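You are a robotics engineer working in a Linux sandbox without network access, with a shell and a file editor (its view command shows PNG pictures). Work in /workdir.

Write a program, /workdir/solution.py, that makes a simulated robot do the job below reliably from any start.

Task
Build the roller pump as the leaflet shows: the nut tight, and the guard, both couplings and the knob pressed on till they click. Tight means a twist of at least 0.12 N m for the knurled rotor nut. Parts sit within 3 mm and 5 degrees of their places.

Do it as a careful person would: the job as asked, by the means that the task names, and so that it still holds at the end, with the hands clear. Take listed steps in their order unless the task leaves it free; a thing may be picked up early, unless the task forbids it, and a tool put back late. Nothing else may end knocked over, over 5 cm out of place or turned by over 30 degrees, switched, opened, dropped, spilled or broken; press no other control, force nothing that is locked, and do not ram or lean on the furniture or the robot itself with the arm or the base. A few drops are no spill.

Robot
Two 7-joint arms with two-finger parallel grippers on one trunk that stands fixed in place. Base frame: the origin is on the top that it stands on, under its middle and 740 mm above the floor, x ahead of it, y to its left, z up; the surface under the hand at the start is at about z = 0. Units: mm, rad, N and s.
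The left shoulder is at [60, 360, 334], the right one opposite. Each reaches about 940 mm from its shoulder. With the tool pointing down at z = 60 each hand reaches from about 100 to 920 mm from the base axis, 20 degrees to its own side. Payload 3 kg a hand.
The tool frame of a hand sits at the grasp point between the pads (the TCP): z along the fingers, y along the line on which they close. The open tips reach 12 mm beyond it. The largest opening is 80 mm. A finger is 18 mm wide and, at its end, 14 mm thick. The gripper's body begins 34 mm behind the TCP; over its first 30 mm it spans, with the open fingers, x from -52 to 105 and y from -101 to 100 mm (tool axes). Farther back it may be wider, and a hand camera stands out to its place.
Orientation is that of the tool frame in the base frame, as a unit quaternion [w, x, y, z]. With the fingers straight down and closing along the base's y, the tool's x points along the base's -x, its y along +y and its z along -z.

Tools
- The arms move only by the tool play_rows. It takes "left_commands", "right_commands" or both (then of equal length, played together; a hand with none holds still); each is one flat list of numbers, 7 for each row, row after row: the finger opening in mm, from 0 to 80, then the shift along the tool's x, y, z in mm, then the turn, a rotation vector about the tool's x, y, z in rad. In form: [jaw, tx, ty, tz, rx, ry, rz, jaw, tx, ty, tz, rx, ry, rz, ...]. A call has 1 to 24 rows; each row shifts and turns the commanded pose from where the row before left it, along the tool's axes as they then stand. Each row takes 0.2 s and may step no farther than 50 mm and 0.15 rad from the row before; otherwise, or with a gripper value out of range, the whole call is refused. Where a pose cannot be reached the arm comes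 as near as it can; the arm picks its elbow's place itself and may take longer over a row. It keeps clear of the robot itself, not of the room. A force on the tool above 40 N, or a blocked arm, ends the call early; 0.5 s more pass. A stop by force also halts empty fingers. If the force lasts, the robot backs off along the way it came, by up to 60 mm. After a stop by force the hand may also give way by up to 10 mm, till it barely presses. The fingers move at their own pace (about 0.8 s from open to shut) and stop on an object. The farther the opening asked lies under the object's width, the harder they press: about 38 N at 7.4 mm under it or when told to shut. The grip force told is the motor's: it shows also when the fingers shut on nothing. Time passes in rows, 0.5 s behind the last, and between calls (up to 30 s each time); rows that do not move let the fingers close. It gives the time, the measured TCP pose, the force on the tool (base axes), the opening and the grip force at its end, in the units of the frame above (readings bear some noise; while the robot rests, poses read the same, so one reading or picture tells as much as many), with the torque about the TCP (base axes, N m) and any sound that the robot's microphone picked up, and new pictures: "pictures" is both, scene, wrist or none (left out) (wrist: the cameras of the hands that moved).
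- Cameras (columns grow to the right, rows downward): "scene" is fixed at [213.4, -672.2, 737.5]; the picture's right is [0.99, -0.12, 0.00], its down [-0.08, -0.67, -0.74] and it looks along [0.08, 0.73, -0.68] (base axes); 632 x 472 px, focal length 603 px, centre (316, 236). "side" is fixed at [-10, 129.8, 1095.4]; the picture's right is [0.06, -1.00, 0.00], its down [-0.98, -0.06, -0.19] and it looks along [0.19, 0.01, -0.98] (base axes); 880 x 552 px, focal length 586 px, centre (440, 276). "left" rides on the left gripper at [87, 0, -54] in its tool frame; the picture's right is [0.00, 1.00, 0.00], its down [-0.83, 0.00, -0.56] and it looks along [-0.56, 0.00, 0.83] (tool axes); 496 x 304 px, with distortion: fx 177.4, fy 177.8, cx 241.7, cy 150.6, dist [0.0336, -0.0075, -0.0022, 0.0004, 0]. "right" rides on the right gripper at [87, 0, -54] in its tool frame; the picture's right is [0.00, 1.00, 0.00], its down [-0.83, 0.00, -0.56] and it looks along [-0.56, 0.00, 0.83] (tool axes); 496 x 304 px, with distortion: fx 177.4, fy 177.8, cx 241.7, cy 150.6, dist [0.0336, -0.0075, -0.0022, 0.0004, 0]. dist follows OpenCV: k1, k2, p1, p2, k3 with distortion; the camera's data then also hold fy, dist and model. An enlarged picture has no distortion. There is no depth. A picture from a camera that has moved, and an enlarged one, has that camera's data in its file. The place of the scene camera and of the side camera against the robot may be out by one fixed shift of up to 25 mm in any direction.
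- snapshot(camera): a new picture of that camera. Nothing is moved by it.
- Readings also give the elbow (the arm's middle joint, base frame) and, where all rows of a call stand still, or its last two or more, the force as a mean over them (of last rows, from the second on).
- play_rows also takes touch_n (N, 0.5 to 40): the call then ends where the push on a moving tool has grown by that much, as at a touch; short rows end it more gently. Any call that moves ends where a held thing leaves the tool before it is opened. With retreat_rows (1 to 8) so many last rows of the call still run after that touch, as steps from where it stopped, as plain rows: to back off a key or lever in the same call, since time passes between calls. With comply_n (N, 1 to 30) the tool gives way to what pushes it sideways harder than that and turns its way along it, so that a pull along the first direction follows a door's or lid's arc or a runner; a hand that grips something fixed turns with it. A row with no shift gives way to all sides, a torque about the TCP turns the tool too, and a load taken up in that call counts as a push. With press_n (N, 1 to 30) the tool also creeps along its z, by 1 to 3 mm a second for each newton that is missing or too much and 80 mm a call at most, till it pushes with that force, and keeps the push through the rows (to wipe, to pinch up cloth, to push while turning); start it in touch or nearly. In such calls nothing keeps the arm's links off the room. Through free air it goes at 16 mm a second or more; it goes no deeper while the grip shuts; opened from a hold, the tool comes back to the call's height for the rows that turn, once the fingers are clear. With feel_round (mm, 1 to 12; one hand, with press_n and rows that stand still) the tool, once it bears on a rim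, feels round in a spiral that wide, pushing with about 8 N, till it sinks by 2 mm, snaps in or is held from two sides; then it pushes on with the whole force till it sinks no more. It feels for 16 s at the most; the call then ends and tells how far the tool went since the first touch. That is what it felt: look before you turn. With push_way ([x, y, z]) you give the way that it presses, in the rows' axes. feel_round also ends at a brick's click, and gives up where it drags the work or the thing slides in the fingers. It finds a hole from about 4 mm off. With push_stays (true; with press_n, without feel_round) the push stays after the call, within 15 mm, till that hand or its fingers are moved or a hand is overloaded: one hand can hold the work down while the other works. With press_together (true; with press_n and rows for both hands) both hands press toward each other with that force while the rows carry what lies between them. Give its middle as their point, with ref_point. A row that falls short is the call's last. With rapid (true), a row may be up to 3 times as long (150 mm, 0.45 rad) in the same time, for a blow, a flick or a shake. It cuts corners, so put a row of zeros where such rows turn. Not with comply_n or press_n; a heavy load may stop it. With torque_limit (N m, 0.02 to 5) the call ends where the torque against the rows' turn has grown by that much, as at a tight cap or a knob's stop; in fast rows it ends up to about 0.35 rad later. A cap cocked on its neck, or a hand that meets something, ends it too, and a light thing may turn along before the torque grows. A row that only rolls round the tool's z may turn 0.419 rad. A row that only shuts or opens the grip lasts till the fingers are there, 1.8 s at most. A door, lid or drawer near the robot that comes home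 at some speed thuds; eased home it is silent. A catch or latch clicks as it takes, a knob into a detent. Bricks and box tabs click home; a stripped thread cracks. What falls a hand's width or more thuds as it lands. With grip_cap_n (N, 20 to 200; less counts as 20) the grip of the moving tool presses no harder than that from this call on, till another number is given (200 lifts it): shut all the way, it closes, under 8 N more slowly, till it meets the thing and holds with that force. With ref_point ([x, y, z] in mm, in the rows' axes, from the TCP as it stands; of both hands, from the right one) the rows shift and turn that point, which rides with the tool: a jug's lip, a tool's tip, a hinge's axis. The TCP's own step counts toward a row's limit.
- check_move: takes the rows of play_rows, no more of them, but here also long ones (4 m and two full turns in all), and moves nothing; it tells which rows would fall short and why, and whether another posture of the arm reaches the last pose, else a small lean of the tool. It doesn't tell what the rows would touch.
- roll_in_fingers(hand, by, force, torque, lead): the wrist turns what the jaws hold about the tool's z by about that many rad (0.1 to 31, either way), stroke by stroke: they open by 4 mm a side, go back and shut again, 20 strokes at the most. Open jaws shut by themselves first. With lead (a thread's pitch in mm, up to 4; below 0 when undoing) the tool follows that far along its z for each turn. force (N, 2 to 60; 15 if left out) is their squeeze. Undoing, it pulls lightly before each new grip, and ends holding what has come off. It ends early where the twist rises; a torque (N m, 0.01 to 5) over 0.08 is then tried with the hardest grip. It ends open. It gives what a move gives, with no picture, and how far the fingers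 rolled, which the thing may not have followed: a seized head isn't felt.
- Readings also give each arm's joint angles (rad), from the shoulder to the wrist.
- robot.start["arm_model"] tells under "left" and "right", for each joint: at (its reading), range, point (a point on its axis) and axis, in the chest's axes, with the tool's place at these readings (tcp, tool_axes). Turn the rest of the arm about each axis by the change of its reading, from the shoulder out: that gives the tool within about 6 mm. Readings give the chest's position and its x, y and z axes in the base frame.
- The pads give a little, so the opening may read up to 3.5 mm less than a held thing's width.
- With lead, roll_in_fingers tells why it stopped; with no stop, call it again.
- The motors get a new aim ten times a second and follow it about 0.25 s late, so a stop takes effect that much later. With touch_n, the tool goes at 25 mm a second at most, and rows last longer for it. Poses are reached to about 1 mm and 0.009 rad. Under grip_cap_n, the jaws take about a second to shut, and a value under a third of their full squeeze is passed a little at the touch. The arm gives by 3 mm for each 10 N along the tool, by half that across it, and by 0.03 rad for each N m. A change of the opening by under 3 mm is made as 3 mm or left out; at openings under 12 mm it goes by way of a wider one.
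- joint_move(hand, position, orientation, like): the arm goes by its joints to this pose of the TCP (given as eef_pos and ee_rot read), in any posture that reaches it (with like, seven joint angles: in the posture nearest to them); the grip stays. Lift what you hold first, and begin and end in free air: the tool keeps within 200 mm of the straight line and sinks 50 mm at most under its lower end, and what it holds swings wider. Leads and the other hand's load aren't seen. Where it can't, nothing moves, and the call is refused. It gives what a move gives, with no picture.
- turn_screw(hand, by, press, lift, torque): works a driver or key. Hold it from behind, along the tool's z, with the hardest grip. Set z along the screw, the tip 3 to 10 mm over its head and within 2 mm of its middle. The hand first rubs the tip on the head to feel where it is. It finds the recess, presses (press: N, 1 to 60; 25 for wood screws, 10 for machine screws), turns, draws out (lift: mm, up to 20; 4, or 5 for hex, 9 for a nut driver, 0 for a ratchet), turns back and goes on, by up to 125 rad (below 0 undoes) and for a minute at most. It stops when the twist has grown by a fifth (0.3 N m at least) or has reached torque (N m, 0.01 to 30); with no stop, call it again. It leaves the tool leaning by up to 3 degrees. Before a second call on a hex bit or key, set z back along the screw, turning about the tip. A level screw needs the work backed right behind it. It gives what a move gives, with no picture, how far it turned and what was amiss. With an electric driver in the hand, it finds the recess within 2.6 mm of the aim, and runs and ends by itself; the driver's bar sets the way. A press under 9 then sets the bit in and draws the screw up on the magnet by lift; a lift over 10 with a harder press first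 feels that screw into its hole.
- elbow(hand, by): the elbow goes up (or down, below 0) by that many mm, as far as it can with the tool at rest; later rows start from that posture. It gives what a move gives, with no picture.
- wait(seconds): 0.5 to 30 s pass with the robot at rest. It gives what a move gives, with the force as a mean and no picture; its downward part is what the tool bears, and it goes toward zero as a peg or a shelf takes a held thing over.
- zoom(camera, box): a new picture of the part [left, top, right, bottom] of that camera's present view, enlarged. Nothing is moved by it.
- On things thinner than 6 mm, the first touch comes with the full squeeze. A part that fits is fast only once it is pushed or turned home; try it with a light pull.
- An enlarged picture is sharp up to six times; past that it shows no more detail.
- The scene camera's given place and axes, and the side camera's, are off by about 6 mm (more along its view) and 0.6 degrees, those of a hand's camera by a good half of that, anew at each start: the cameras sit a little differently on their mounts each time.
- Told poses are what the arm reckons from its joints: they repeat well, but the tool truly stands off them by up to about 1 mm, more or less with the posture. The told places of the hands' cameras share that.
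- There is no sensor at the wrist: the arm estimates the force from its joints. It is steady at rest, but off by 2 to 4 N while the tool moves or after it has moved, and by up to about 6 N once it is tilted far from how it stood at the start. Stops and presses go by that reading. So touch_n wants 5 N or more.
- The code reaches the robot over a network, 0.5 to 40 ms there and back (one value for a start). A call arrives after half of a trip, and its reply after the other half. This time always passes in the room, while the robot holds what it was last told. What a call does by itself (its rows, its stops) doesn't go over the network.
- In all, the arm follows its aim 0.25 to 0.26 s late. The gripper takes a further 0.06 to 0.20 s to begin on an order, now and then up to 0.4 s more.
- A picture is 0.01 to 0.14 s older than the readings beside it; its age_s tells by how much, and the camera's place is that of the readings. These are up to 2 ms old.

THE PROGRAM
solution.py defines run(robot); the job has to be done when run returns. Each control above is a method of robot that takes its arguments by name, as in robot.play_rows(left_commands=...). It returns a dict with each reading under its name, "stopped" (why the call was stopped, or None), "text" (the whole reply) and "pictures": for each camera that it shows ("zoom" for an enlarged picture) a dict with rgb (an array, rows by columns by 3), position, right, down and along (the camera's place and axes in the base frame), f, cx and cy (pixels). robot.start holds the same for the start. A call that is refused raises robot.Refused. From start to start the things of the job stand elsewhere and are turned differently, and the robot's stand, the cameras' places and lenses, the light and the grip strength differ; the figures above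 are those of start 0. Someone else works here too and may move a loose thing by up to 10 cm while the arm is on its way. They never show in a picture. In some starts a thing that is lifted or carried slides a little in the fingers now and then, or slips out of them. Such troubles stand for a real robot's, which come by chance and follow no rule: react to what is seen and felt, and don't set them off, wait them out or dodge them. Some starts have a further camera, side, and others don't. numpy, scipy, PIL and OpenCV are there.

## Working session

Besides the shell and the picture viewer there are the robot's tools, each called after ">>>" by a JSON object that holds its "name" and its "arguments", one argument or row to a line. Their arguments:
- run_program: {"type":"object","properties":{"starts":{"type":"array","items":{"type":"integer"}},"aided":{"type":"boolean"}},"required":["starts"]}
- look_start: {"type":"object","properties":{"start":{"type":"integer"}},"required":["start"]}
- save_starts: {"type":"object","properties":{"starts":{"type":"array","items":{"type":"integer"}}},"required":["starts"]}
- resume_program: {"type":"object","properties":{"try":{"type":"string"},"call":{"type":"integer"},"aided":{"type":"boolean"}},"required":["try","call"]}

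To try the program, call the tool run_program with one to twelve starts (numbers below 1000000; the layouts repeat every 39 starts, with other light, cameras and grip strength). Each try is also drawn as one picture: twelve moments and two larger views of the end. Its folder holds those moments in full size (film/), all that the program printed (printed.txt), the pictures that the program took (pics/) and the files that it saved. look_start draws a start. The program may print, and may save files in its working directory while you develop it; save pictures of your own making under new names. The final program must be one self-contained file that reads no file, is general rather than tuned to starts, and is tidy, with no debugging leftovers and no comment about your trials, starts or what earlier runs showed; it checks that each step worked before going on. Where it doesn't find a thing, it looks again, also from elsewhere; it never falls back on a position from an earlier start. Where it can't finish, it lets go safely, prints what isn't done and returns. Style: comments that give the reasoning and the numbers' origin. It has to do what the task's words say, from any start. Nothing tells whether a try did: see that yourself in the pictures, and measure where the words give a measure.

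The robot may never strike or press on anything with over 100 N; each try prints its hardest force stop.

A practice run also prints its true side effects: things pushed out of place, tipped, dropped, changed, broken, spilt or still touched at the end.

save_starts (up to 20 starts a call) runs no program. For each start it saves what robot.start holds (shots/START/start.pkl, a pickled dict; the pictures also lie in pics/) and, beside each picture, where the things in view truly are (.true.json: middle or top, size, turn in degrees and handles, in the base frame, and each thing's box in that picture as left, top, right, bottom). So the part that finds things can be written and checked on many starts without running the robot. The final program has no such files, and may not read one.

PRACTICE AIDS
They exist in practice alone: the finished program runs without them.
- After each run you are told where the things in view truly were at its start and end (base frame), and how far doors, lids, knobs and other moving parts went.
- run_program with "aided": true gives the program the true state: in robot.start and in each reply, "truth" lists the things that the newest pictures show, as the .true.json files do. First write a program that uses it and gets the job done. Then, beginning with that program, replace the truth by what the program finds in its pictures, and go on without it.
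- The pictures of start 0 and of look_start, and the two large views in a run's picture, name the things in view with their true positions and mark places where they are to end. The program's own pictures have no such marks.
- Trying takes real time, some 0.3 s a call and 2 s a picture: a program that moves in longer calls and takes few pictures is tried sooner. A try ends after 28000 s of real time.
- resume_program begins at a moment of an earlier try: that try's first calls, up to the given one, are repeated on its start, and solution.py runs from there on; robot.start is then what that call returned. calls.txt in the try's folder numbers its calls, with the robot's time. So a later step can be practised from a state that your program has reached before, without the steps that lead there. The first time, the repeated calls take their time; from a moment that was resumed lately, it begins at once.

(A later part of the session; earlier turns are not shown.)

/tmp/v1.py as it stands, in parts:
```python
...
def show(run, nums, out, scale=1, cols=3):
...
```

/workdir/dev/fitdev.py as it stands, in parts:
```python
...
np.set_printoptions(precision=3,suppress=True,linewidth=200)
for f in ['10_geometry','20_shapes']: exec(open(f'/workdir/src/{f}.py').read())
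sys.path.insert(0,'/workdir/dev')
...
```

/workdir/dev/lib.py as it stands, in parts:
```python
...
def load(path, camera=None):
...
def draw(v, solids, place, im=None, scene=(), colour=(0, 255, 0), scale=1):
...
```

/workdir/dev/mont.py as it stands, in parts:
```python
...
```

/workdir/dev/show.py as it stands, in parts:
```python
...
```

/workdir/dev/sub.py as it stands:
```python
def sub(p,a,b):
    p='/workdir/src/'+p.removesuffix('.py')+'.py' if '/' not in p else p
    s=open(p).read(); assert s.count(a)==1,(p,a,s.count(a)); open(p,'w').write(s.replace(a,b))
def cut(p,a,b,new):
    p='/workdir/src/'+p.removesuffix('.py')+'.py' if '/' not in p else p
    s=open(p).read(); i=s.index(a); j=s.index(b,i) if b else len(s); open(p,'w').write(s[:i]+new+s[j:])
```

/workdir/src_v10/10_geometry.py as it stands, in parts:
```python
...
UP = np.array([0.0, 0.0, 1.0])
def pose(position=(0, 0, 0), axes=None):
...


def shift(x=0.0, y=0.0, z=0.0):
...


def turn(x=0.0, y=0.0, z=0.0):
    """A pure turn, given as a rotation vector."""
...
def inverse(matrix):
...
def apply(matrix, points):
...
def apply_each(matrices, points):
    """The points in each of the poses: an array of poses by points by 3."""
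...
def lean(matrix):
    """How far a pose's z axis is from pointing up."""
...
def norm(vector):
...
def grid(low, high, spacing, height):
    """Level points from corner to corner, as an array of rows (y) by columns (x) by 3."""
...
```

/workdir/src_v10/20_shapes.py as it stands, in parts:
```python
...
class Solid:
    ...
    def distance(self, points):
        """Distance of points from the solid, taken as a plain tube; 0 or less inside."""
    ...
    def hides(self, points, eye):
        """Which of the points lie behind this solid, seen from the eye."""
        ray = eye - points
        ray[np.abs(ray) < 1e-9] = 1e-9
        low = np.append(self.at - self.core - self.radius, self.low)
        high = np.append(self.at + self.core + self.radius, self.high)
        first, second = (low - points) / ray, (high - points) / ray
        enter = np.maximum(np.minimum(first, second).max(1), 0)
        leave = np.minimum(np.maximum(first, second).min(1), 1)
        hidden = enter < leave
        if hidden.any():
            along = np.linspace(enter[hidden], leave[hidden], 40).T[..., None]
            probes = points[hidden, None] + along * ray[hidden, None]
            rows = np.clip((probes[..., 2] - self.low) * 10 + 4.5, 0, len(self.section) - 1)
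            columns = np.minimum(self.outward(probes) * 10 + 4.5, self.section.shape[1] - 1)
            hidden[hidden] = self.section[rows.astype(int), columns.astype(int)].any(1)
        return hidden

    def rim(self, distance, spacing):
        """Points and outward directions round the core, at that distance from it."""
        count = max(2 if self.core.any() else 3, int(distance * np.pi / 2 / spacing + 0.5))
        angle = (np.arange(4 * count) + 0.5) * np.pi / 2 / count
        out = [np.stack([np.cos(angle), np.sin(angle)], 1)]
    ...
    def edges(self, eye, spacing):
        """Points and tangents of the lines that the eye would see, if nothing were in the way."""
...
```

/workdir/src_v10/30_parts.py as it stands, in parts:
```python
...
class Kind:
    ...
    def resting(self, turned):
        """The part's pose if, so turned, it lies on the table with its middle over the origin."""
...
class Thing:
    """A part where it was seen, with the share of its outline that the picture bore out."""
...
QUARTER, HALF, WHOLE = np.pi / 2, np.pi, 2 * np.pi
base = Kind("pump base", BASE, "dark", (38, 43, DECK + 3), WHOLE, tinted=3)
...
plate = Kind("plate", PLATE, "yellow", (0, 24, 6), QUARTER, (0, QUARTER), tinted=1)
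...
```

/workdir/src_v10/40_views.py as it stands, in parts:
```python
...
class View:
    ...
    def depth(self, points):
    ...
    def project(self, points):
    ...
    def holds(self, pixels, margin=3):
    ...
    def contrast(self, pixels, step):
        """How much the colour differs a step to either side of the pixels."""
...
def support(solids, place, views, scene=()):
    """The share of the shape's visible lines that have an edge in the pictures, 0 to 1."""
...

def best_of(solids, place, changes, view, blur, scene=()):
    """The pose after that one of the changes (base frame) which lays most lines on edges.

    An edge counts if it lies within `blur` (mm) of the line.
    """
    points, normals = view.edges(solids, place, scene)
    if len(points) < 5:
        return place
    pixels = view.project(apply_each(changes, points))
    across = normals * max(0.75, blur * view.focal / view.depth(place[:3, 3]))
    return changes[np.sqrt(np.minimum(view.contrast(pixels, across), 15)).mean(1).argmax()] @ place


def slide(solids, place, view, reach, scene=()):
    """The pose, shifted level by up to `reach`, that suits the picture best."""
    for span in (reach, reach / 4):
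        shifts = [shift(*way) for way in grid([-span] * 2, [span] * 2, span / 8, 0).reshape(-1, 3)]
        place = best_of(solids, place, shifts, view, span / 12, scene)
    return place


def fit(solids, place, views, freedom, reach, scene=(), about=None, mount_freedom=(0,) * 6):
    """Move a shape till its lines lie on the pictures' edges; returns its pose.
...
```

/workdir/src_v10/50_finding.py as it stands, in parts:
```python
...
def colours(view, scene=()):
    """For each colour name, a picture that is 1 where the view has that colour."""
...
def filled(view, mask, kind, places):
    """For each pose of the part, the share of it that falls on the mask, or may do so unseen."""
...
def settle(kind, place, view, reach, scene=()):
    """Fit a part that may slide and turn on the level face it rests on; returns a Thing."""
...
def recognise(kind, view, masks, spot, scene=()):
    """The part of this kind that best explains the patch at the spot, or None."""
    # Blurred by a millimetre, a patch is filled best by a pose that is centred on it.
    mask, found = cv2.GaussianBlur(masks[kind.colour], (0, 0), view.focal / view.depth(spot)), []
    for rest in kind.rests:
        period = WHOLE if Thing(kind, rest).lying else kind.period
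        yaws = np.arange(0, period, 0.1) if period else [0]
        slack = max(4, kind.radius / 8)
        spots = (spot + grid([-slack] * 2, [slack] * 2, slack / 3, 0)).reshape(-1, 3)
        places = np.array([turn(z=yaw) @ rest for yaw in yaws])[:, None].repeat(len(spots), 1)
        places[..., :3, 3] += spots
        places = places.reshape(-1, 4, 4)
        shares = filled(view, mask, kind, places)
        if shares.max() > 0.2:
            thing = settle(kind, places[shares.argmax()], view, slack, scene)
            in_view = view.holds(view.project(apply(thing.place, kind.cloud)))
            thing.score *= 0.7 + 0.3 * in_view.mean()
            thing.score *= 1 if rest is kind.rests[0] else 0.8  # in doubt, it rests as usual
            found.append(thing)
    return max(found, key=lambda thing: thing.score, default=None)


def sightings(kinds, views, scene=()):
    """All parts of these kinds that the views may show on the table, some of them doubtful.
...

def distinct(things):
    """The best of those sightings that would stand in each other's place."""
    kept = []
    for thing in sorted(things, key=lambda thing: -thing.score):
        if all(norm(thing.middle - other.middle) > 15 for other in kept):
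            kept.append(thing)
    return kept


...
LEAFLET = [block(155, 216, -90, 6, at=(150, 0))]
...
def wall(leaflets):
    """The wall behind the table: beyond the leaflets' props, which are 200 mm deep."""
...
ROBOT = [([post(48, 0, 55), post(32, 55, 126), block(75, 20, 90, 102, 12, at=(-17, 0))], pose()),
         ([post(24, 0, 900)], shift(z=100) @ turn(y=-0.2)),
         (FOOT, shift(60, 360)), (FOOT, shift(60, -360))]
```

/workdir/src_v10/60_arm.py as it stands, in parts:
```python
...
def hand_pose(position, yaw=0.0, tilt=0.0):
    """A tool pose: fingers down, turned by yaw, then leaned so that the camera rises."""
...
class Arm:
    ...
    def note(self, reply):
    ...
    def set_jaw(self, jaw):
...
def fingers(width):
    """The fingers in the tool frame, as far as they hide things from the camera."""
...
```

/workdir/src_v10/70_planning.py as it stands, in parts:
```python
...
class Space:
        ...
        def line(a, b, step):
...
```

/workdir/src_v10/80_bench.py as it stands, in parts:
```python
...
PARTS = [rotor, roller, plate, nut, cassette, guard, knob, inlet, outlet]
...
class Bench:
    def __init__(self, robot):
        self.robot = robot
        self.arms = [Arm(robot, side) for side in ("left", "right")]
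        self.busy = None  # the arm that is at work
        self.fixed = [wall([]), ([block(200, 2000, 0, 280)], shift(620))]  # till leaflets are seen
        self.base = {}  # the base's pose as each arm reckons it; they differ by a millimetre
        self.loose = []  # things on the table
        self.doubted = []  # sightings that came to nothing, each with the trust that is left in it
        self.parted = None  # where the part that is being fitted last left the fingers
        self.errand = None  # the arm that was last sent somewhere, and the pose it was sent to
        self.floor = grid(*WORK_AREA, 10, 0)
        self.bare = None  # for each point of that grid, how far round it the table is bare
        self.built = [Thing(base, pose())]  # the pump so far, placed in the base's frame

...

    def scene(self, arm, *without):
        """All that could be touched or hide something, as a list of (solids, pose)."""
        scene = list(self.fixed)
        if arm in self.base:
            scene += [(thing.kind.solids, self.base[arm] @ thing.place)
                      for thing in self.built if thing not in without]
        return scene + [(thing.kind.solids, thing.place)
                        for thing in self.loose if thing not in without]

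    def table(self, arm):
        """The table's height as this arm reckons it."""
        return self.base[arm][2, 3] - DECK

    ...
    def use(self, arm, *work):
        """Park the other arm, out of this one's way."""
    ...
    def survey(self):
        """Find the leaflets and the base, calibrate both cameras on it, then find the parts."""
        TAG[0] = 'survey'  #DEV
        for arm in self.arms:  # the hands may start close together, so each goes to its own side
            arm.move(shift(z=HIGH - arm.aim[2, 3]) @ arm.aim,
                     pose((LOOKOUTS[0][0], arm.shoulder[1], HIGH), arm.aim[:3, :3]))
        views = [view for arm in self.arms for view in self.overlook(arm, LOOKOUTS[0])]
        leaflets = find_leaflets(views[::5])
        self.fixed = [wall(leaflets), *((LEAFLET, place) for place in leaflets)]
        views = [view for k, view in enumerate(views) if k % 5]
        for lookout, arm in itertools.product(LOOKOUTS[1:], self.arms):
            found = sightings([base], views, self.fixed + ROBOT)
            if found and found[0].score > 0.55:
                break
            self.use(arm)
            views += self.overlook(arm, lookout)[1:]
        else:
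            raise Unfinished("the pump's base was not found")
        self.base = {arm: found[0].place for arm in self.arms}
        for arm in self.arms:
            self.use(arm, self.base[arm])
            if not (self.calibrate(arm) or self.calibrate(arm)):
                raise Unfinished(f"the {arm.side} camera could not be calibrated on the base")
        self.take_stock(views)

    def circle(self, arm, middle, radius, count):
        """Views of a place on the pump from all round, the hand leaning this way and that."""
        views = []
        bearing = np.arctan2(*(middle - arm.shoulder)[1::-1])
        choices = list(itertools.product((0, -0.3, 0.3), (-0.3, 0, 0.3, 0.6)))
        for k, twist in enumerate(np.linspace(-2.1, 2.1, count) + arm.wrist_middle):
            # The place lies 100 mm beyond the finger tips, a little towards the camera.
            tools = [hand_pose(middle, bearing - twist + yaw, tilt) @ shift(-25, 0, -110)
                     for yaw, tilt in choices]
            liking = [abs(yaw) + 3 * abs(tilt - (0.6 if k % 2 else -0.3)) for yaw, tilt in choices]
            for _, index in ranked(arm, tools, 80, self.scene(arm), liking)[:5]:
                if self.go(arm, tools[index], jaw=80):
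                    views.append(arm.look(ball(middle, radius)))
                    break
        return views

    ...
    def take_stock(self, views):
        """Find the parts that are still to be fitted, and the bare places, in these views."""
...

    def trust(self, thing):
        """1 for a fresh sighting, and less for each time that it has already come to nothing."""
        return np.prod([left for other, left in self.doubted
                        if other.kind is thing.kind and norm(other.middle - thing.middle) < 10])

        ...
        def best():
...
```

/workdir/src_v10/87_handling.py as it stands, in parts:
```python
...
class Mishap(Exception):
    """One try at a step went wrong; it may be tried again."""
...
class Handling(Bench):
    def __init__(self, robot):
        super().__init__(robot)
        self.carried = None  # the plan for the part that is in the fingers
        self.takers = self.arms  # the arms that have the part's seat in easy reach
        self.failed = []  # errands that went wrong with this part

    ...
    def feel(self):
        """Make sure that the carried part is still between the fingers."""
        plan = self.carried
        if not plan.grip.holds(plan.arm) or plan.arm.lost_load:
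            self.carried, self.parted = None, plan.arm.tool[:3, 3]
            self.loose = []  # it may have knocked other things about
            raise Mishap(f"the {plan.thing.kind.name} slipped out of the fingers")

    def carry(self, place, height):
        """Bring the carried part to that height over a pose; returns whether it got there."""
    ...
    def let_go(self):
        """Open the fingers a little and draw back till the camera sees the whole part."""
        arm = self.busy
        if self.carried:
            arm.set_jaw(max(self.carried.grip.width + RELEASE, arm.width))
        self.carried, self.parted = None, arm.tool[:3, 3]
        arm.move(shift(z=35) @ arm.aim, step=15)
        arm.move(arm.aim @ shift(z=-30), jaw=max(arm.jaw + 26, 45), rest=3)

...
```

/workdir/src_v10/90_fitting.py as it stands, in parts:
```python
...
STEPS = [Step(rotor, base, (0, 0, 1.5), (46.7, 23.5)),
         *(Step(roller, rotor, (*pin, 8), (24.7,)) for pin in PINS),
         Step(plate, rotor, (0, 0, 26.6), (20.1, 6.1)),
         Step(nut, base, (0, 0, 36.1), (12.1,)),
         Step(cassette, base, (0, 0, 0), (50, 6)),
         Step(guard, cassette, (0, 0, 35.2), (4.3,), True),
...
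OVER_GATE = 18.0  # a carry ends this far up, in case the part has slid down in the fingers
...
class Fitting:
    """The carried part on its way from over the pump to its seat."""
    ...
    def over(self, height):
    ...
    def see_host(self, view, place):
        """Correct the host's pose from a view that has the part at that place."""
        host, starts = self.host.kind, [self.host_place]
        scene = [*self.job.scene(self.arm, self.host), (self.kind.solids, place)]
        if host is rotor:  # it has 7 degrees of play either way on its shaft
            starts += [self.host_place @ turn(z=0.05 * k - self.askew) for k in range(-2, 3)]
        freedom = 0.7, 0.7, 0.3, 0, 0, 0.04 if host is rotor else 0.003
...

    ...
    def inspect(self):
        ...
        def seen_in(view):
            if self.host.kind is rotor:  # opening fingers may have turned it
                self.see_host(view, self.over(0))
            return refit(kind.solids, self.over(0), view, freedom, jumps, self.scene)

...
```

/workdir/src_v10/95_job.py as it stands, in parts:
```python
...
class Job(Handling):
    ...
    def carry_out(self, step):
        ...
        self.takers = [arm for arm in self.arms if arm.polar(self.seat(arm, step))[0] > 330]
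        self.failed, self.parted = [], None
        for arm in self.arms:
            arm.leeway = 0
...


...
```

```bash
cd /workdir; export OMP_NUM_THREADS=1; cat > /tmp/e1.py <<'EOF'
exec(open('/workdir/dev/sub.py').read())
cut('40_views','def best_of(','def slide(','''def outlined(solids, place, changes, view, blur, scene=()):
    """For each of the changes (base frame) of a pose, how well the lines lie on edges, 0 to 1.

    An edge counts if it lies within `blur` (mm) of the line.
    """
    points, normals = view.edges(solids, place, scene)
    if len(points) < 5:
        return np.zeros(len(changes))
    pixels = view.project(apply_each(changes, points))
    across = normals * max(0.75, blur * view.focal / view.depth(place[:3, 3]))
    return np.sqrt(np.minimum(view.contrast(pixels, across) / 15, 1)).mean(1)


def best_of(solids, place, changes, view, blur, scene=()):
    """The pose after that one of the changes which lays most lines on edges."""
    merits = outlined(solids, place, changes, view, blur, scene)
    return changes[merits.argmax()] @ place if merits.any() else place


''')
sub('20_shapes','''    return hidden




def gap''','''    return hidden


def gap''')
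open('/workdir/src/20_shapes.py','a').write('''

def relief(scene, points):
    """The height of a scene of upright solids over each of the points."""
    heights = np.zeros(points.shape[:-1])
    for solids, place in scene:
        local = apply(inverse(place), points)
        for solid in solids:
            local[..., 2] = solid.high
            heights = np.maximum(heights, (solid.distance(local) <= 0) * (place[2, 3] + solid.high))
    return heights
''')
sub('50_finding','''def distinct(things):''','''def attitudes(kind):
    """Turns of a part, about 0.3 rad apart, for all the ways in which it may lean on something."""
    return [turn(z=way) @ turn(y=tilt) @ turn(z=spin - way)
            for tilt in np.arange(0, max(*kind.leans, 0.7) + 0.1, np.pi / 10)
            for way in np.linspace(0, WHOLE, 1 + int(20 * abs(np.sin(tilt))), endpoint=False)
            for spin in np.arange(0, kind.period or 0.1, 0.3)]


def perched(kind, views, pump):
    """The best sighting of a part that has dropped on to the pump (a scene) and stayed there.

    It is let down on the pump's relief, at every spot and in every attitude.
    """
    def let_down(place):
        hull = apply(place, kind.hull[::2]) + spots[:, None]
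        columns, rows = np.int32(hull[..., :2] - level[0, 0, :2] + 0.5).T
        moves = np.tile(pose(), (len(spots), 1, 1))
        moves[:, :3, 3] = spots + np.outer((tops[rows, columns].T - hull[..., 2]).max(1), UP)
        return moves

    def tinted(places):
        return sum(filled(view, mask, kind, places) for view, mask in zip(views, masks))

    middle, spacing = apply(pump[0][1], (22, 0, 0)), 1 + kind.radius / 10
    level = grid(middle[:2] - 300, middle[:2] + 300, 1, 0)
    tops, masks = relief(pump, level), [colours(view, pump)[kind.colour] for view in views]
    spots = grid((-130, -130), (130, 130), spacing, 0).reshape(-1, 3)
    spots = spots[gap(pump, middle + spots - 10 * UP) < kind.radius]
    starts = [shift(*middle) @ kind.resting(turned) for turned in attitudes(kind)]
    shares = tinted(let_down(starts[0]) @ starts[0])
    spots, guesses = spots[shares >= shares.max() / 2], []
    for start in starts:
        moves = let_down(start)
        merits = tinted(moves @ start) + 2 * sum(
            outlined(kind.solids, start, moves, view, spacing * 0.7) for view in views)
        guesses.append((merits.max(), moves[merits.argmax()] @ start))
    found = []
    for _, place in sorted(guesses, key=lambda guess: -guess[0])[:12]:
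        for reach in (2 * spacing, spacing):
            place = fit(kind.solids, place, views, (4, 4, 4, 0.2, 0.2, 0.2 * bool(kind.period)),
                        reach, pump, about=place @ shift(z=kind.height / 2))
        found.append(Thing(kind, place, support(kind.solids, place, views, pump)))
    note('  perched', len(spots), len(starts), *[f'{t.middle} l{lean(t.place):.2f} s{t.score:.2f}' for t in sorted(found, key=lambda t: -t.score)[:4]])  #DEV
    return max(found, key=lambda thing: thing.score)


def distinct(things):''')
sub('80_bench','''    def circle(self, arm, middle, radius, count):''','''    def circle(self, arm, middle, radius, count, farther=0):''')
sub('80_bench','''            # The place lies 100 mm beyond the finger tips, a little towards the camera.
            tools = [hand_pose(middle, bearing - twist + yaw, tilt) @ shift(-25, 0, -110)
                     for yaw, tilt in choices]
''','''            tools = [hand_pose(middle, bearing - twist + yaw, tilt) @ back for yaw, tilt in choices]
''')
sub('80_bench','''        choices = list(itertools.product((0, -0.3, 0.3), (-0.3, 0, 0.3, 0.6)))
''','''        choices = list(itertools.product((0, -0.3, 0.3), (-0.3, 0, 0.3, 0.6)))
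        # The place lies 100 mm beyond the finger tips, or farther along the camera's line to it.
        back = shift(0.38 * farther - 25, 0, -110 - farther)
''')
sub('80_bench','''    def trust(self, thing):''','''    def search_pump(self, kind):
        """Look all over the pump for a part that has dropped there."""
        arm = self.takers[0]
        self.use(arm, self.base[arm])
        TAG[0] = 'perch ' + kind.name  #DEV
        views = self.circle(arm, apply(self.base[arm], (22, 0, 15)), 105, 4, 120)
        thing = views and perched(kind, views, self.pump(arm))
        if thing and thing.score > 0.5:
            self.loose.append(thing)

    def trust(self, thing):''')
cut('80_bench','    def scene(self, arm, *without):','    def table(self','''    def pump(self, arm, *without):
        """The pump as far as it is built, as a list of (solids, pose)."""
        return [(thing.kind.solids, self.base[arm] @ thing.place)
                for thing in self.built if self.base and thing not in without]

    def scene(self, arm, *without):
        """All that could be touched or hide something, in the same form."""
        loose = [(thing.kind.solids, thing.place) for thing in self.loose if thing not in without]
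        return self.fixed + self.pump(arm, *without) + loose

''')
sub('80_bench','''            self.take_stock(views)
        if not best() or''','''            self.take_stock(views)
            if self.parted is not None and gap(self.pump(arm), self.parted * [1, 1, 0]) < 60:
                self.search_pump(kind)
        if not best() or''')
sub('80_bench','''        self.busy = None  # the arm that is at work
''','''        self.busy = None  # the arm that is at work
        self.takers = self.arms  # the arms that have the part's seat in easy reach
''')
sub('87_handling','''        self.takers = self.arms  # the arms that have the part's seat in easy reach
''','')
# host refit in the inspection
sub('90_fitting','''        host, starts = self.host.kind, [self.host_place]
''','''        host, starts = self.host.kind, [self.host_place, self.job.base[self.arm] @ self.host.place]
''')
sub('90_fitting','''            if self.host.kind is rotor:  # opening fingers may have turned it
''','''            if self.host.kind is not base:  # it has play, and the fitting may have moved it
''')
EOF
python3 /tmp/e1.py; cat > /tmp/t5.py <<'EOF'
exec(open('/workdir/dev/lib.py').read())
run='054_start81'
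st=pickle.load(open(f'runs/{run}/state05.pkl','rb'))
kinds={k.name:k for k in [base,*PARTS]}
pump=[(kinds[n].solids,st['base'][0]@q) for n,q,s in st['built']]
views=[load(f'runs/{run}/v{n:03d}.pkl') for n in (88,94)]
t=time.time(); th=perched(plate,views,pump); print(time.time()-t,th.middle,np.degrees(lean(th.place)),th.score)
cv2.imwrite('/tmp/show.png',np.hstack([draw(v,plate.solids,th.place,scale=1.6,scene=pump) for v in views]))
for k in (roller,nut,knob,guard,cassette,inlet):
    t=time.time(); th=perched(k,views,pump); print(k.name,len(attitudes(k)),time.time()-t,th.middle,np.degrees(lean(th.place)),th.score)
EOF
python3 /tmp/t5.py
```

```text
16.48104500770569 [263.92  18.64  63.71] 36.92788382641954 0.958309848015217
roller 78 3.9088664054870605 [265.37 -27.75  95.7 ] 10.785507827823995 0.7116001753453897
nut 135 5.074391841888428 [257.36 -18.9   81.94] 163.84852145222825 0.4036951293051243
knob 135 4.332114219665527 [233.82 -31.93  60.11] 72.55975384831913 0.5835536791543875
guard 20 1.8845040798187256 [279.56 -29.5   81.29] 34.452854815233344 0.3153937039017135
cassette 420 14.297492742538452 [382.56 -14.15  46.95] 36.0 0.0
inlet coupling 78 4.667878150939941 [300.05 -14.31  80.42] 72.77204232484698 0.4754972469348174
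```

View /tmp/show.png

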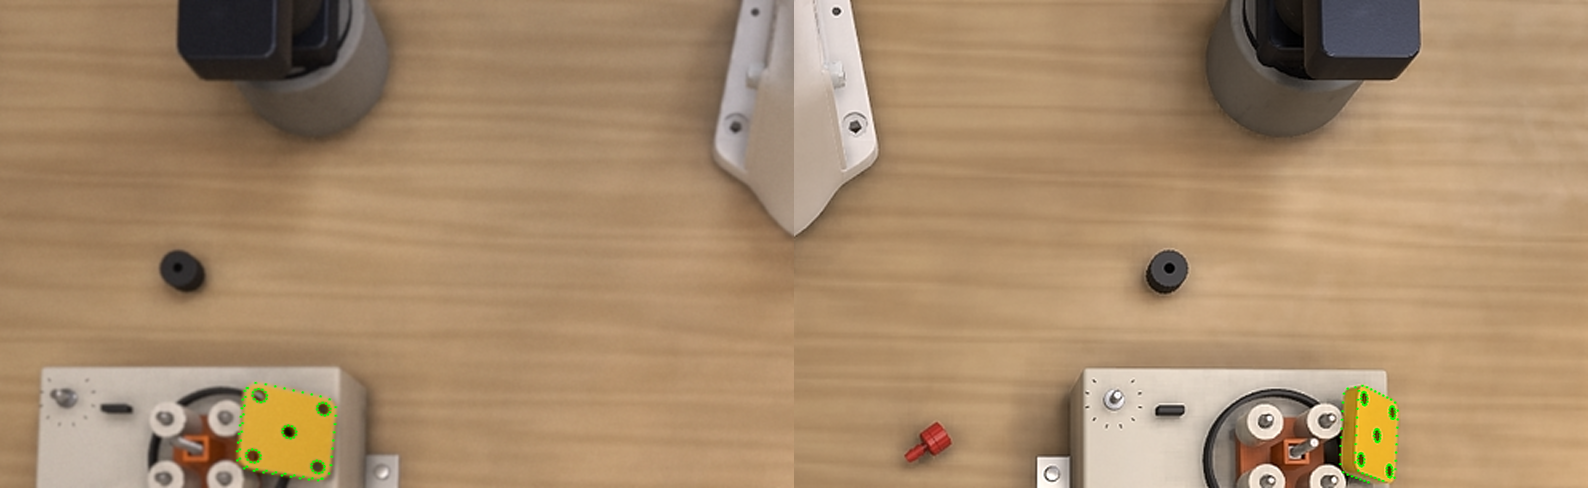

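```bash
cd /workdir; export OMP_NUM_THREADS=1; cat > dev/x_drop.py <<'EOF'
# Practice only: let each part go once over the pump, to exercise the search there.
_run = Fitting.run
_DONE = set()
def _dropping(self):
    job, k = self.job, STEPS.index(self.step) if self.step in STEPS else 0
    if k in _DONE or k in SKIP: return _run(self)
    _DONE.add(k)
    rng = np.random.default_rng(SEED * 100 + k)
    way = rng.uniform(0, WHOLE); far = rng.uniform(2, 45)
    off = shift(far * np.cos(way), far * np.sin(way))
    if self.kind in (knob, inlet, outlet):  # towards the pump's middle
        to = job.base[self.arm][:2, 3] - self.over(0)[:2, 3]
        off = shift(*(to / norm(to) * far + rng.uniform(-8, 8, 2)))
    height = self.step.gates[0] + OVER_GATE + (45 if self.kind is knob else 0)
    if not job.carry(off @ self.over(0), height):
        note('DROP carry failed'); return _run(self)
    note('DROP', self.kind.name, off[:3, 3], (self.arm.tool @ self.arm.hold)[:3, 3])
    self.arm.set_jaw(min(80, self.plan.grip.width + 14))
    job.carried, job.parted, job.loose = None, self.arm.tool[:3, 3], []
    raise Mishap('let go on purpose')
Fitting.run = _dropping
SEED, SKIP = 1, (2, 3)
EOF
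cat dev/build.py; python3 dev/build.py dev dev/x_drop.py; python3 dev/mock.py 0 | tail -5
```

```text
"""build.py final | build.py dev [extra files...] -> solution.py"""
import sys, glob, re
mode=sys.argv[1]; out=''
for f in sorted(glob.glob('/workdir/src/*.py')):
    for line in open(f):
        if '#DEV' in line:
            code,repl=line.split('#DEV',1); ind=re.match(r' *',code).group()
            if mode=='final' or repl.strip():
                if repl.strip(): out+=ind+repl.strip()+'\n'
                continue
        out+=line
out=re.sub(r'\n+(# -{20,}\n#[^-])', r'\n\n\n\1', re.sub(r'\n{4,}', '\n\n\n', out))
if mode!='final':
    for f in ['/workdir/dev/dump.py']+sys.argv[2:]: out+='\n'+open(f).read()
open('/workdir/solution.py','w').write(out.rstrip('\n')+'\n')
import symtable, builtins, ast
top=symtable.symtable(out,'solution.py','exec'); known={s.get_name() for s in top.get_symbols() if s.is_assigned() or s.is_imported() or s.is_namespace()}|set(dir(builtins))
used=set()
def walk(t):
    for s in t.get_symbols():
        if s.is_referenced() and (t is top or s.is_global()):
            used.add(s.get_name())
            if s.get_name() not in known: print('UNDEFINED',s.get_name(),'in',t.get_name())
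    for c in t.get_children(): walk(c)
walk(top)
tree=ast.parse(out); attrs={n.attr for n in ast.walk(tree) if isinstance(n,ast.Attribute) and isinstance(n.ctx,ast.Load)}
defs={n.name for n in ast.walk(tree) if isinstance(n,ast.FunctionDef)}|{n.attr for n in ast.walk(tree) if isinstance(n,ast.Attribute) and isinstance(n.ctx,ast.Store)}|{n.target.id for n in ast.walk(tree) if isinstance(n,ast.AnnAssign)}
for n in ast.walk(tree):
    if isinstance(n,ast.Attribute) and isinstance(n.value,ast.Name) and n.value.id in('self','arm','bench','view','kind','thing') and n.attr not in defs: print('NO ATTRIBUTE',n.value.id,n.attr,n.lineno)
if mode=='final':
    print('unused:',sorted((known-set(dir(builtins))-used-{'run'})|{d for d in defs if d not in attrs and d not in used and not d.startswith('__') and d!='run'}))
    print('long lines:',[i+1 for i,l in enumerate(out.split('\n')) if len(l)>100], 'lines',out.count('\n'))
Stopped: the pump's base was not found. Not fitted: rotor, roller, roller, roller, roller, plate, nut, cassette, guard, knob, outlet coupling, inlet coupling.
mock ok 15
```

>>> {"name": "run_program", "arguments": {
  "starts": [89]
}}

```text
start 89: the program ran to its end; ended at 5375 s after 2919 calls; force stops 0; side effects: none; picture: runs/055_start89/film.png
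truly, at the start (base frame, mm): pump rotor middle [115.0, -151.0, 16.0], turned 17.0 degrees; nylon roller middle [339.0, 103.0, 9.0], turned -139.0 degrees; nylon roller middle [436.0, 213.0, 9.0], turned -176.0 degrees; nylon roller middle [279.0, 155.0, 9.0], turned 19.0 degrees; nylon roller middle [203.0, 244.0, 9.0], turned -8.0 degrees; rotor plate middle [370.0, 344.0, 4.0], turned 103.0 degrees; hose cassette middle [432.0, -58.0, 25.0], turned 72.0 degrees; knurled rotor nut middle [363.0, 170.0, 7.0], turned 89.0 degrees; rotor guard middle [302.0, -265.0, 12.0], turned -115.0 degrees; inlet coupling middle [395.0, 118.0, 9.0], turned 172.0 degrees; outlet coupling middle [487.0, -240.0, 9.0], turned 171.0 degrees; speed knob middle [453.0, -421.0, 9.0], turned -130.0 degrees; pump leaflet middle [622.0, -70.0, 133.0], turned -91.0 degrees
truly, at the end (base frame, mm): pump rotor middle [275.0, -28.0, 64.0], turned -178.0 degrees; nylon roller middle [258.0, -12.0, 65.0], turned -63.0 degrees; nylon roller middle [291.0, -11.0, 65.0], turned 81.0 degrees; nylon roller middle [292.0, -45.0, 65.0], turned 63.0 degrees; nylon roller middle [265.0, -177.0, 10.0], turned 14.0 degrees; rotor plate middle [370.0, 344.0, 4.0], turned 103.0 degrees; hose cassette middle [446.0, -5.0, 25.0], turned 73.0 degrees; knurled rotor nut middle [363.0, 170.0, 7.0], turned 89.0 degrees; rotor guard middle [302.0, -265.0, 12.0], turned -115.0 degrees; inlet coupling middle [395.0, 118.0, 9.0], turned 172.0 degrees; outlet coupling middle [487.0, -240.0, 9.0], turned 171.0 degrees; speed knob middle [453.0, -421.0, 9.0], turned -130.0 degrees; pond sample flask middle [190.0, -805.0, 9.0], turned -86.0 degrees; filtered sample flask middle [290.0, -805.0, 9.0], turned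 -95.0 degrees; meter cover middle [405.0, 750.0, 23.0], turned -90.0 degrees; white sample box inner wall middle [240.0, -932.0, 2.0], turned to -0.0 degrees (shut 90.0, open 0.0)
truly, parts that move: white sample box inner wall turns from 90 (shut) to 0 (open) degrees: -0 at the start, -0 to -0 on the way, -0 at the end
Trying again: let go on purpose.
Trying again: let go on purpose.
Trying again: let go on purpose.
Trying again: the roller is not where it was seen.
Trying again: the roller is not where it was seen.
Trying again: the roller is not where it was seen.
Trying again: the roller is not where it was seen.
Trying again: the roller is not where it was seen.
Trying again: the roller is where no hand can get at it.
Trying again: the roller is not where it was seen.
Trying again: the roller is not where it was seen.
Trying again: the roller is not where it was seen.
Trying again: the roller is not where it was seen.
Trying again: the roller is not where it was seen.
Trying again: the roller is not where it was seen.
Trying again: the roller is not where it was seen.
Trying again: the roller could not be reached.
Trying again: the roller could not be reached.
Trying again: the roller could not be reached.
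Trying again: the roller could not be reached.
Trying again: the roller is not where it was seen.
Trying again: the roller is not where it was seen.
Trying again: the roller is not where it was seen.
Trying again: the roller is where no hand can get at it.
Trying again: the roller is not where it was seen.
Trying again: the roller is where no hand can get at it.
Trying again: the roller is not where it was seen.
Stopped: the roller could not be fitted. Not fitted: roller, plate, nut, cassette, guard, knob, outlet coupling, inlet coupling.
```

```bash
cd /workdir; grep -E "DROP|perched|loose|MISHAP|hover|check|plan " runs/055_start89/log.txt | cut -c1-250 | head -70
```

```text
[91s v22] loose kno451,-421:1.00 nut362,170:1.00 pla370,344:0.99 gua302,-265:0.88 cas428,-70:0.87 rol280,155:0.85 rol436,213:0.84 rol339,103:0.84 rol202,244:0.81 rot115,-150:0.77 inl395,119L:0.62 out486,-241L:0.60 rol282,476:0.59 kno-4,-69U:0.55 inl2
[92s v22]   plan left 5.24 5.83 [ 114.66 -150.01   16.35] [275.12 -28.    47.88] 13.80 0.00 0.00
[121s v23]   hover [ 0.36 -0.63  0.  ] 0.77
[132s v24] DROP rotor [ 14.07 -23.8    0.  ] [290.2  -51.74 111.7 ]
[133s v24]   MISHAP let go on purpose
[168s v34] loose kno451,-421:1.00 nut362,170:1.00 pla370,344:0.98 gua302,-265:0.88 rol280,155:0.87 cas428,-70:0.86 rol339,103:0.85 rol435,213:0.85 rol202,244:0.80 inl395,119L:0.67 rol281,476:0.59 out486,-240L:0.59 kno-4,-68U:0.55 nut275,591L:0.54 rol
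[217s v38]   perched 154 810 [267.11 -58.31  73.58] l1.51 s0.74 [267.11 -58.31  73.6 ] l1.51 s0.74 [267.11 -58.31  73.59] l1.51 s0.73 [267.11 -58.31  73.59] l1.51 s0.73
[217s v38]   plan none 0
[217s v38]   plan none 114
[240s v38]   plan left 21.42 21.86 [267.11 -58.31  73.58] [492.31 307.63  26.68] 56.22 3.85 0.85
[260s v39]   hover [ 0.5  -0.19  0.  ] 0.70
[319s v50] loose kno451,-421:1.00 nut362,170:1.00 pla370,344:0.98 gua302,-264:0.89 cas428,-70:0.87 rol436,213:0.86 rol280,156:0.85 rol339,104:0.83 rol202,245:0.78 inl396,119L:0.67 out486,-240L:0.60 rot490,293L:0.59 rol281,476:0.57 rol479,295L:0.49 nu
[320s v50]   plan right 7.25 7.48 [490.13 292.72  22.2 ] [153.3  151.32  10.55] 48 1.45 0.83
[332s v51]   hover [-1.14  0.1   0.  ] 0.79
[399s v62] loose kno451,-421:1.00 nut362,170:1.00 pla370,344:0.98 gua301,-264:0.92 cas428,-70:0.88 rol280,156:0.87 rot149,152:0.85 rol339,104:0.85 rol435,213:0.83 rol202,244:0.82 inl395,119L:0.69 out486,-240L:0.60 rol281,476:0.57 nut5,-65L:0.51 nut27
[400s v62]   plan right 4.33 5.04 [148.68 151.54  16.35] [274.76 -28.11  47.62] 13.80 0.00 0.00
[412s v63]   hover [-0.29 -1.87  0.  ] 0.83
[444s v68]   check [-0.04 -0.25 -0.01] 0.04 0.85 True
[445s v68]   plan right 2.99 2.99 [279.64 155.76   9.  ] [291.73 -45.15  55.61] 20 0.00 0.00
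[450s v69]   hover [-0.52 -1.44  0.  ] 0.87
[462s v70] DROP roller [16.37 -6.06  0.  ] [307.92 -50.73  98.09]
[463s v70]   MISHAP let go on purpose
[503s v80] loose kno451,-421:1.00 nut362,170:1.00 pla370,344:0.98 gua301,-264:0.90 cas428,-70:0.88 rol436,213:0.87 rol358,-129:0.85 rol338,103:0.83 rol202,245:0.78 inl395,119L:0.70 nut281,477:0.58 out486,-240L:0.58 kno266,566:0.54 rol278,554:0.48 nut
[545s v84]   perched 4716 78 [241.5  -28.18  51.66] l1.64 s0.37 [273.2  -60.9   54.11] l1.40 s0.36 [268.57 -61.51  58.42] l1.40 s0.35 [268.28 -62.16  59.45] l1.72 s0.34
[546s v84]   plan left 4.39 4.39 [ 358.38 -129.48    9.  ] [292.09 -45.03  55.89] 20 0.00 0.00
[556s v85]   hover [ 1.33 -0.11  0.  ] 0.76
[594s v89]   check [ 0.16 -0.16  0.11] 0.04 0.52 True
[594s v89]   plan left 3.00 3.00 [435.55 213.13   9.  ] [292.05 -10.92  55.87] 20 0.00 0.00
[597s v90]   hover [0.54 0.01 0.  ] 0.77
[643s v94]   check [-0.25  0.08  0.74] 0.04 0.77 True
[644s v94]   plan left 3.03 3.03 [338.48 103.42   9.  ] [257.88 -11.24  55.87] 20 0.00 0.00
[647s v95]   hover [-0.13 -1.16  0.  ] 0.77
[707s v99]   check [-0.    0.3   0.85] 0.04 0.80 True
[707s v99]   plan right 4.34 5.25 [202.15 244.56   9.  ] [258.3  -45.63  55.64] 20 0.00 0.00
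[725s v100]   hover [ 0.44 -0.67  0.  ] 0.87
[736s v101] DROP roller [ 16.78 -26.97   0.  ] [274.3  -72.87  97.98]
[737s v101]   MISHAP let go on purpose
[780s v111] loose kno451,-421:1.00 nut362,170:1.00 pla370,344:0.99 cas442,-17:0.91 gua301,-265:0.91 inl395,119L:0.67 out486,-240L:0.59 rol282,476:0.58 kno264,-177:0.53 nut278,597U:0.48 rol275,568L:0.46 nut6,67L:0.44 rol293,584L:0.43 nut438,542U:0.42
[838s v115]   perched 5041 78 [241.89 -31.24  51.51] l1.64 s0.35 [243.94 -32.18  57.17] l1.36 s0.35 [242.16 -27.35  53.05] l1.45 s0.31 [307.43 -27.    55.17] l1.61 s0.28
[840s v115]   plan none 48
[840s v115]   plan none 0
[848s v115]   plan left 2.51 2.91 [281.77 475.65   9.  ] [460.   380.     0.38] 20 0.55 0.55
[867s v116]   hover [-1.82 -0.77  0.  ] 0.12
[867s v116]   MISHAP the roller is not where it was seen
[899s v126] loose kno451,-421:1.00 nut362,170:1.00 pla370,344:0.98 cas443,-17:0.91 gua302,-264:0.90 inl395,119L:0.67 out486,-240L:0.60 rol265,-175L:0.60 kno275,489:0.55 kno-5,-68U:0.55 rol435,537:0.48 nut276,593L:0.45 kno267,558L:0.43
[942s v130]   perched 5042 78 [241.72 -30.18  51.7 ] l1.63 s0.35 [243.86 -31.61  57.09] l1.35 s0.35 [242.1  -27.44  52.67] l1.45 s0.33 [274.05   4.55  53.66] l1.62 s0.31
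[942s v130]   plan none 0
[944s v130]   plan left 6.49 6.51 [ 264.62 -175.34    9.89] [427.69 228.7   10.26] 24.94 3.30 0.30
[961s v131]   hover [ 0.81 -3.34  0.  ] 0.38
[962s v131]   MISHAP the roller is not where it was seen
[1000s v141] loose kno451,-421:1.00 nut362,170:1.00 pla369,344:0.98 cas443,-17:0.91 gua302,-264:0.88 inl395,119L:0.66 rol264,-175L:0.61 out486,-240L:0.60 nut280,477:0.55 rol435,539L:0.51 nut278,597U:0.48 rol281,492:0.46 rol277,554:0.44
[1040s v145]   perched 5029 78 [267.98 -62.3   57.38] l1.42 s0.37 [241.84 -31.55  51.55] l1.64 s0.37 [265.24 -61.94  55.34] l1.42 s0.34 [242.17 -29.66  53.24] l1.48 s0.32
[1041s v145]   plan left 2.39 4.85 [434.79 538.64   9.89] [462.04 388.41   3.04] 20 0.45 0.83
[1057s v146]   hover [-0.29  1.49  0.  ] 0.27
[1057s v146]   MISHAP the roller is not where it was seen
[1097s v156] loose kno451,-421:1.00 nut362,170:1.00 pla370,344:1.00 cas443,-17:0.92 gua302,-265:0.90 inl395,119L:0.71 rol264,-176L:0.68 out486,-240L:0.60 rol281,476:0.57 rol277,554:0.47 nut278,597U:0.44 rol-13,-73L:0.42 nut6,69L:0.41
[1138s v160]   perched 5040 78 [241.78 -31.03  51.59] l1.64 s0.36 [264.6  -61.56  54.7 ] l1.40 s0.35 [243.97 -32.3   56.95] l1.37 s0.34 [242.15 -27.86  52.95] l1.45 s0.32
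[1139s v160]   plan left 4.17 9.85 [277.48 553.86   9.  ] [258.67 -45.53  55.89] 20 0.00 0.00
[1161s v161]   hover [-4.85 -0.12  0.  ] 0.12
[1161s v161]   MISHAP the roller is not where it was seen
[1201s v171] loose kno451,-421:1.00 nut362,170:1.00 pla370,344:0.99 cas443,-17:0.91 gua302,-264:0.89 inl395,119L:0.68 out486,-240L:0.60 rol282,476:0.58 kno265,-176:0.55 rol281,492:0.53 rol435,537:0.49 nut4,-66L:0.48 rol272,555L:0.45 kno269,588L:0.44 
[1242s v175]   perched 5014 78 [265.92 -61.37  50.95] l1.55 s0.39 [242.42 -28.88  53.39] l1.45 s0.32 [243.93 -32.23  57.09] l1.37 s0.31 [242.25 -31.19  52.72] l1.66 s0.28
[1243s v175]   plan none 16
[1243s v175]   plan none 0
[1247s v175]   plan left 6.63 6.97 [280.73 492.05   9.  ] [460.   380.     0.38] 20 0.70 0.70
[1259s v176]   hover [0.38 0.3  0.  ] 0.18
[1259s v176]   MISHAP the roller is not where it was seen
[1292s v186] loose kno451,-421:1.00 nut362,170:1.00 pla370,344:0.99 cas443,-17:0.90 gua301,-264:0.89 rol264,-176L:0.67 inl395,119L:0.65 out486,-240L:0.60 rol281,476:0.58 kno-5,-68U:0.55 rol435,537:0.47 nut278,598U:0.44 rol272,558L:0.44 inl254,472L:0.
[1336s v190]   perched 5034 78 [273.49 -61.39  53.06] l1.42 s0.39 [243.87 -29.92  56.2 ] l1.35 s0.35 [267.66 -62.24  57.4 ] l1.43 s0.33 [242.11 -27.29  52.42] l1.44 s0.30
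[1392s v200] loose kno451,-421:1.00 nut362,170:1.00 pla370,344:0.99 cas443,-17:0.90 gua301,-264:0.89 rol264,-176L:0.67 inl395,119L:0.65 out486,-240L:0.60 rol281,476:0.58 kno-5,-68U:0.55 rol435,537:0.47 nut278,598U:0.44 rol272,558L:0.44 inl254,472L:0.
```

```bash
cd /workdir; export OMP_NUM_THREADS=1; grep -E "hover|plan [lr]" runs/055_start89/log.txt | cut -c1-150 | grep -A1 -E "plan.* -17[0-9]" | head -30; N=$(grep -E "hover|plan [lr]" runs/055_start89/log.txt | grep -A1 -E "plan.* -17[0-9]" | grep hover | sed -E 's/.* v([0-9]+)\].*/\1/' | head -6); python3 dev/show.py 055_start89 $N; tail -1 runs/055_start89/log.txt
```

```text
[944s v130]   plan left 6.49 6.51 [ 264.62 -175.34    9.89] [427.69 228.7   10.26] 24.94 3.30 0.30
[961s v131]   hover [ 0.81 -3.34  0.  ] 0.38
--
[2569s v346]   plan left 8.68 8.73 [ 264.43 -175.35    9.89] [421.3  217.69  10.26] 22.17 3.00 0.00
[2585s v347]   hover [-0.89  2.28  0.  ] 0.25
[6529s v799]     #2919 play_rows [215.7, 760.5, 403.1] head pan, tilt: [0.073, 1.089]
```

View /tmp/show.png

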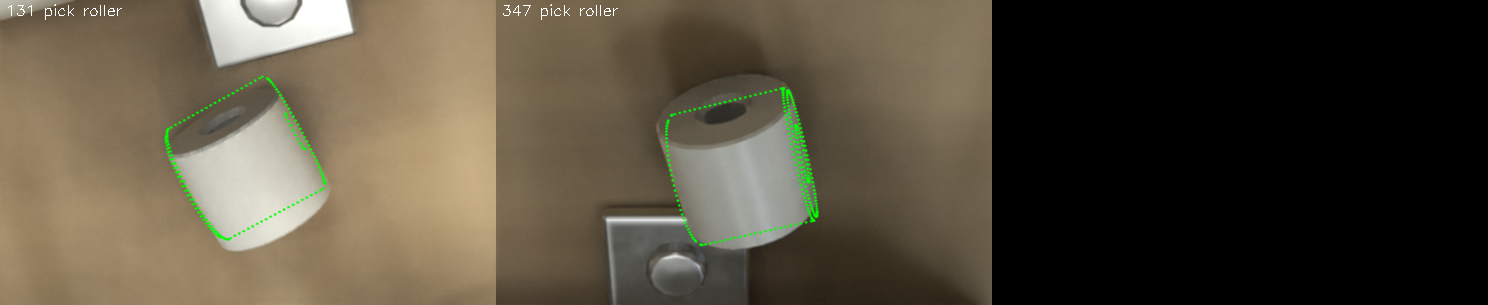

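```bash
cd /workdir; export OMP_NUM_THREADS=1; cat > /tmp/t6.py <<'EOF'
exec(open('/workdir/dev/lib.py').read())
run='055_start89'
st=pickle.load(open(f'runs/{run}/state04.pkl','rb'))
kinds={k.name:k for k in [base,*PARTS]}
scene=[(kinds[n].solids,st['base'][0]@q) for n,q,s in st['built']]+[wall(st['fixed'])]+[(LEAFLET,p) for p in st['fixed']]+ROBOT
for ns in (range(102,112),range(117,127)):
    views=[load(f'runs/{run}/v{n:03d}.pkl') for k,n in enumerate(ns) if k%5]
    t=time.time(); f=sightings(PARTS[1:],views,scene)
    print(f'{time.time()-t:.1f}s',*[f'{t.kind.name[:3]}{t.middle[0]:.0f},{t.middle[1]:.0f}' + (f'L{np.degrees(np.arctan2(t.place[1,2],t.place[0,2])):.0f}' if t.lying else '') + f':{t.score:.2f}' for t in f])
for n in (131,347):
    v=load(f'runs/{run}/v{n:03d}.pkl'); t=recognise(roller,v,colours(v,scene[:-4]),np.array([265,-176,0.]),scene[:-4]); print(n,t and (t.middle,t.lying,np.degrees(np.arctan2(t.place[1,2],t.place[0,2])),t.score))
EOF
python3 /tmp/t6.py; cat > /tmp/e2.py <<'EOF'
exec(open('/workdir/dev/sub.py').read())
cut('50_finding','''        shares = filled(view, mask, kind, places)
        if shares.max() > 0.2:''','''    return max(found, key=lambda thing: thing.score, default=None)''','''        shares = filled(view, mask, kind, places)
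        # On its side, a stubby part fills its patch in up to four ways; its lines decide.
        for some in np.array_split(np.arange(len(places)), 4 if lying else 1):
            best = some[shares[some].argmax()]
            if shares[best] > max(0.2, 0.93 * shares.max()):
                thing = settle(kind, places[best], view, slack, scene)
                in_view = view.holds(view.project(apply(thing.place, kind.cloud)))
                thing.score *= 0.7 + 0.3 * in_view.mean()
                thing.score *= 1 if rest is kind.rests[0] else 0.8  # in doubt, it rests as usual
                found.append(thing)
''')
sub('50_finding','''        period = WHOLE if Thing(kind, rest).lying else kind.period
''','''        lying = Thing(kind, rest).lying
        period = WHOLE if lying else kind.period
''')
sub('80_bench','''        if thing and thing.score > 0.5:
            self.loose.append(thing)
''','''        if thing and thing.score > 0.5:  # the pump's own lines bear out a wrong guess by 0.4
            self.loose.append(thing)
        else:
            self.over_pump = False
''')
sub('80_bench','''            if self.parted is not None and gap(self.pump(arm), self.parted * [1, 1, 0]) < 60:
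''','''            if self.over_pump:
''')
sub('80_bench','''        self.errand = None''','''        self.over_pump = False  # whether it may have stayed on the pump then
        self.errand = None''')
sub('80_bench','''    def search_pump(self, kind):''','''    def part_with(self, arm):
        """Note where the part has left the fingers. Thrown at carrying speed, it falls 20 mm on."""
        self.parted = arm.tool[:3, 3]
        self.over_pump = gap(self.pump(arm), self.parted * [1, 1, 0]) < 50

    def search_pump(self, kind):''')
sub('87_handling','''            self.carried, self.parted = None, plan.arm.tool[:3, 3]
''','''            self.carried = None
            self.part_with(plan.arm)
''')
sub('87_handling','''        self.carried, self.parted = None, arm.tool[:3, 3]
''','''        self.carried = None
        self.part_with(arm)
''')
sub('95_job','''        self.failed, self.parted = [], None
''','''        self.failed, self.parted, self.over_pump = [], None, False
''')
EOF
python3 /tmp/e2.py; python3 /tmp/t6.py
```

```text
17.1s kno451,-421:1.00 nut362,170:1.00 pla370,344:0.99 cas442,-17:0.91 gua301,-265:0.91 inl395,119L172:0.67 out486,-240L171:0.59 rol282,476:0.58 kno264,-177:0.53 nut278,597:0.48 rol275,568L-176:0.46 nut6,67L178:0.44 rol293,584L-0:0.43 nut438,542:0.42
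17.9s kno451,-421:1.00 nut362,170:1.00 pla370,344:0.98 cas443,-17:0.91 gua302,-264:0.90 inl395,119L172:0.67 out486,-240L171:0.60 rol265,-175L-165:0.60 kno275,489:0.55 kno-5,-68:0.55 rol435,537:0.48 nut276,593L-10:0.45 kno267,558L177:0.43
131 (array([ 265.43, -178.69,    9.89]), np.True_, np.float64(-165.73034753279467), np.float64(0.30026689219017677))
347 (array([ 265.41, -175.68,    9.  ]), np.False_, np.float64(0.0), np.float64(0.21498169889639407))
29.7s kno451,-421:1.00 nut362,170:1.00 pla370,344:0.99 cas442,-17:0.91 gua301,-265:0.91 rol264,-176L103:0.68 inl395,119L172:0.67 out486,-240L171:0.59 rol282,476:0.58 out441,545L53:0.52 rol292,584L-5:0.52 rol277,567L172:0.49 nut278,597:0.48 nut5,-63L178:0.47 nut6,67L178:0.44 rol284,491L-1:0.40
31.7s kno451,-421:1.00 nut362,170:1.00 pla370,344:0.98 cas443,-17:0.91 gua302,-264:0.90 rol264,-176L103:0.68 inl395,119L172:0.67 out486,-240L171:0.60 kno275,489:0.55 kno-5,-68:0.55 rol277,567L172:0.49 rol435,537:0.48 nut276,593L-10:0.45 nut7,65L178:0.43
131 (array([ 264.69, -177.16,    9.89]), np.True_, np.float64(103.59886490663122), np.float64(0.5889433871755543))
347 (array([ 265.23, -176.62,    9.89]), np.True_, np.float64(-76.28316082344719), np.float64(0.6010376787334817))
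```

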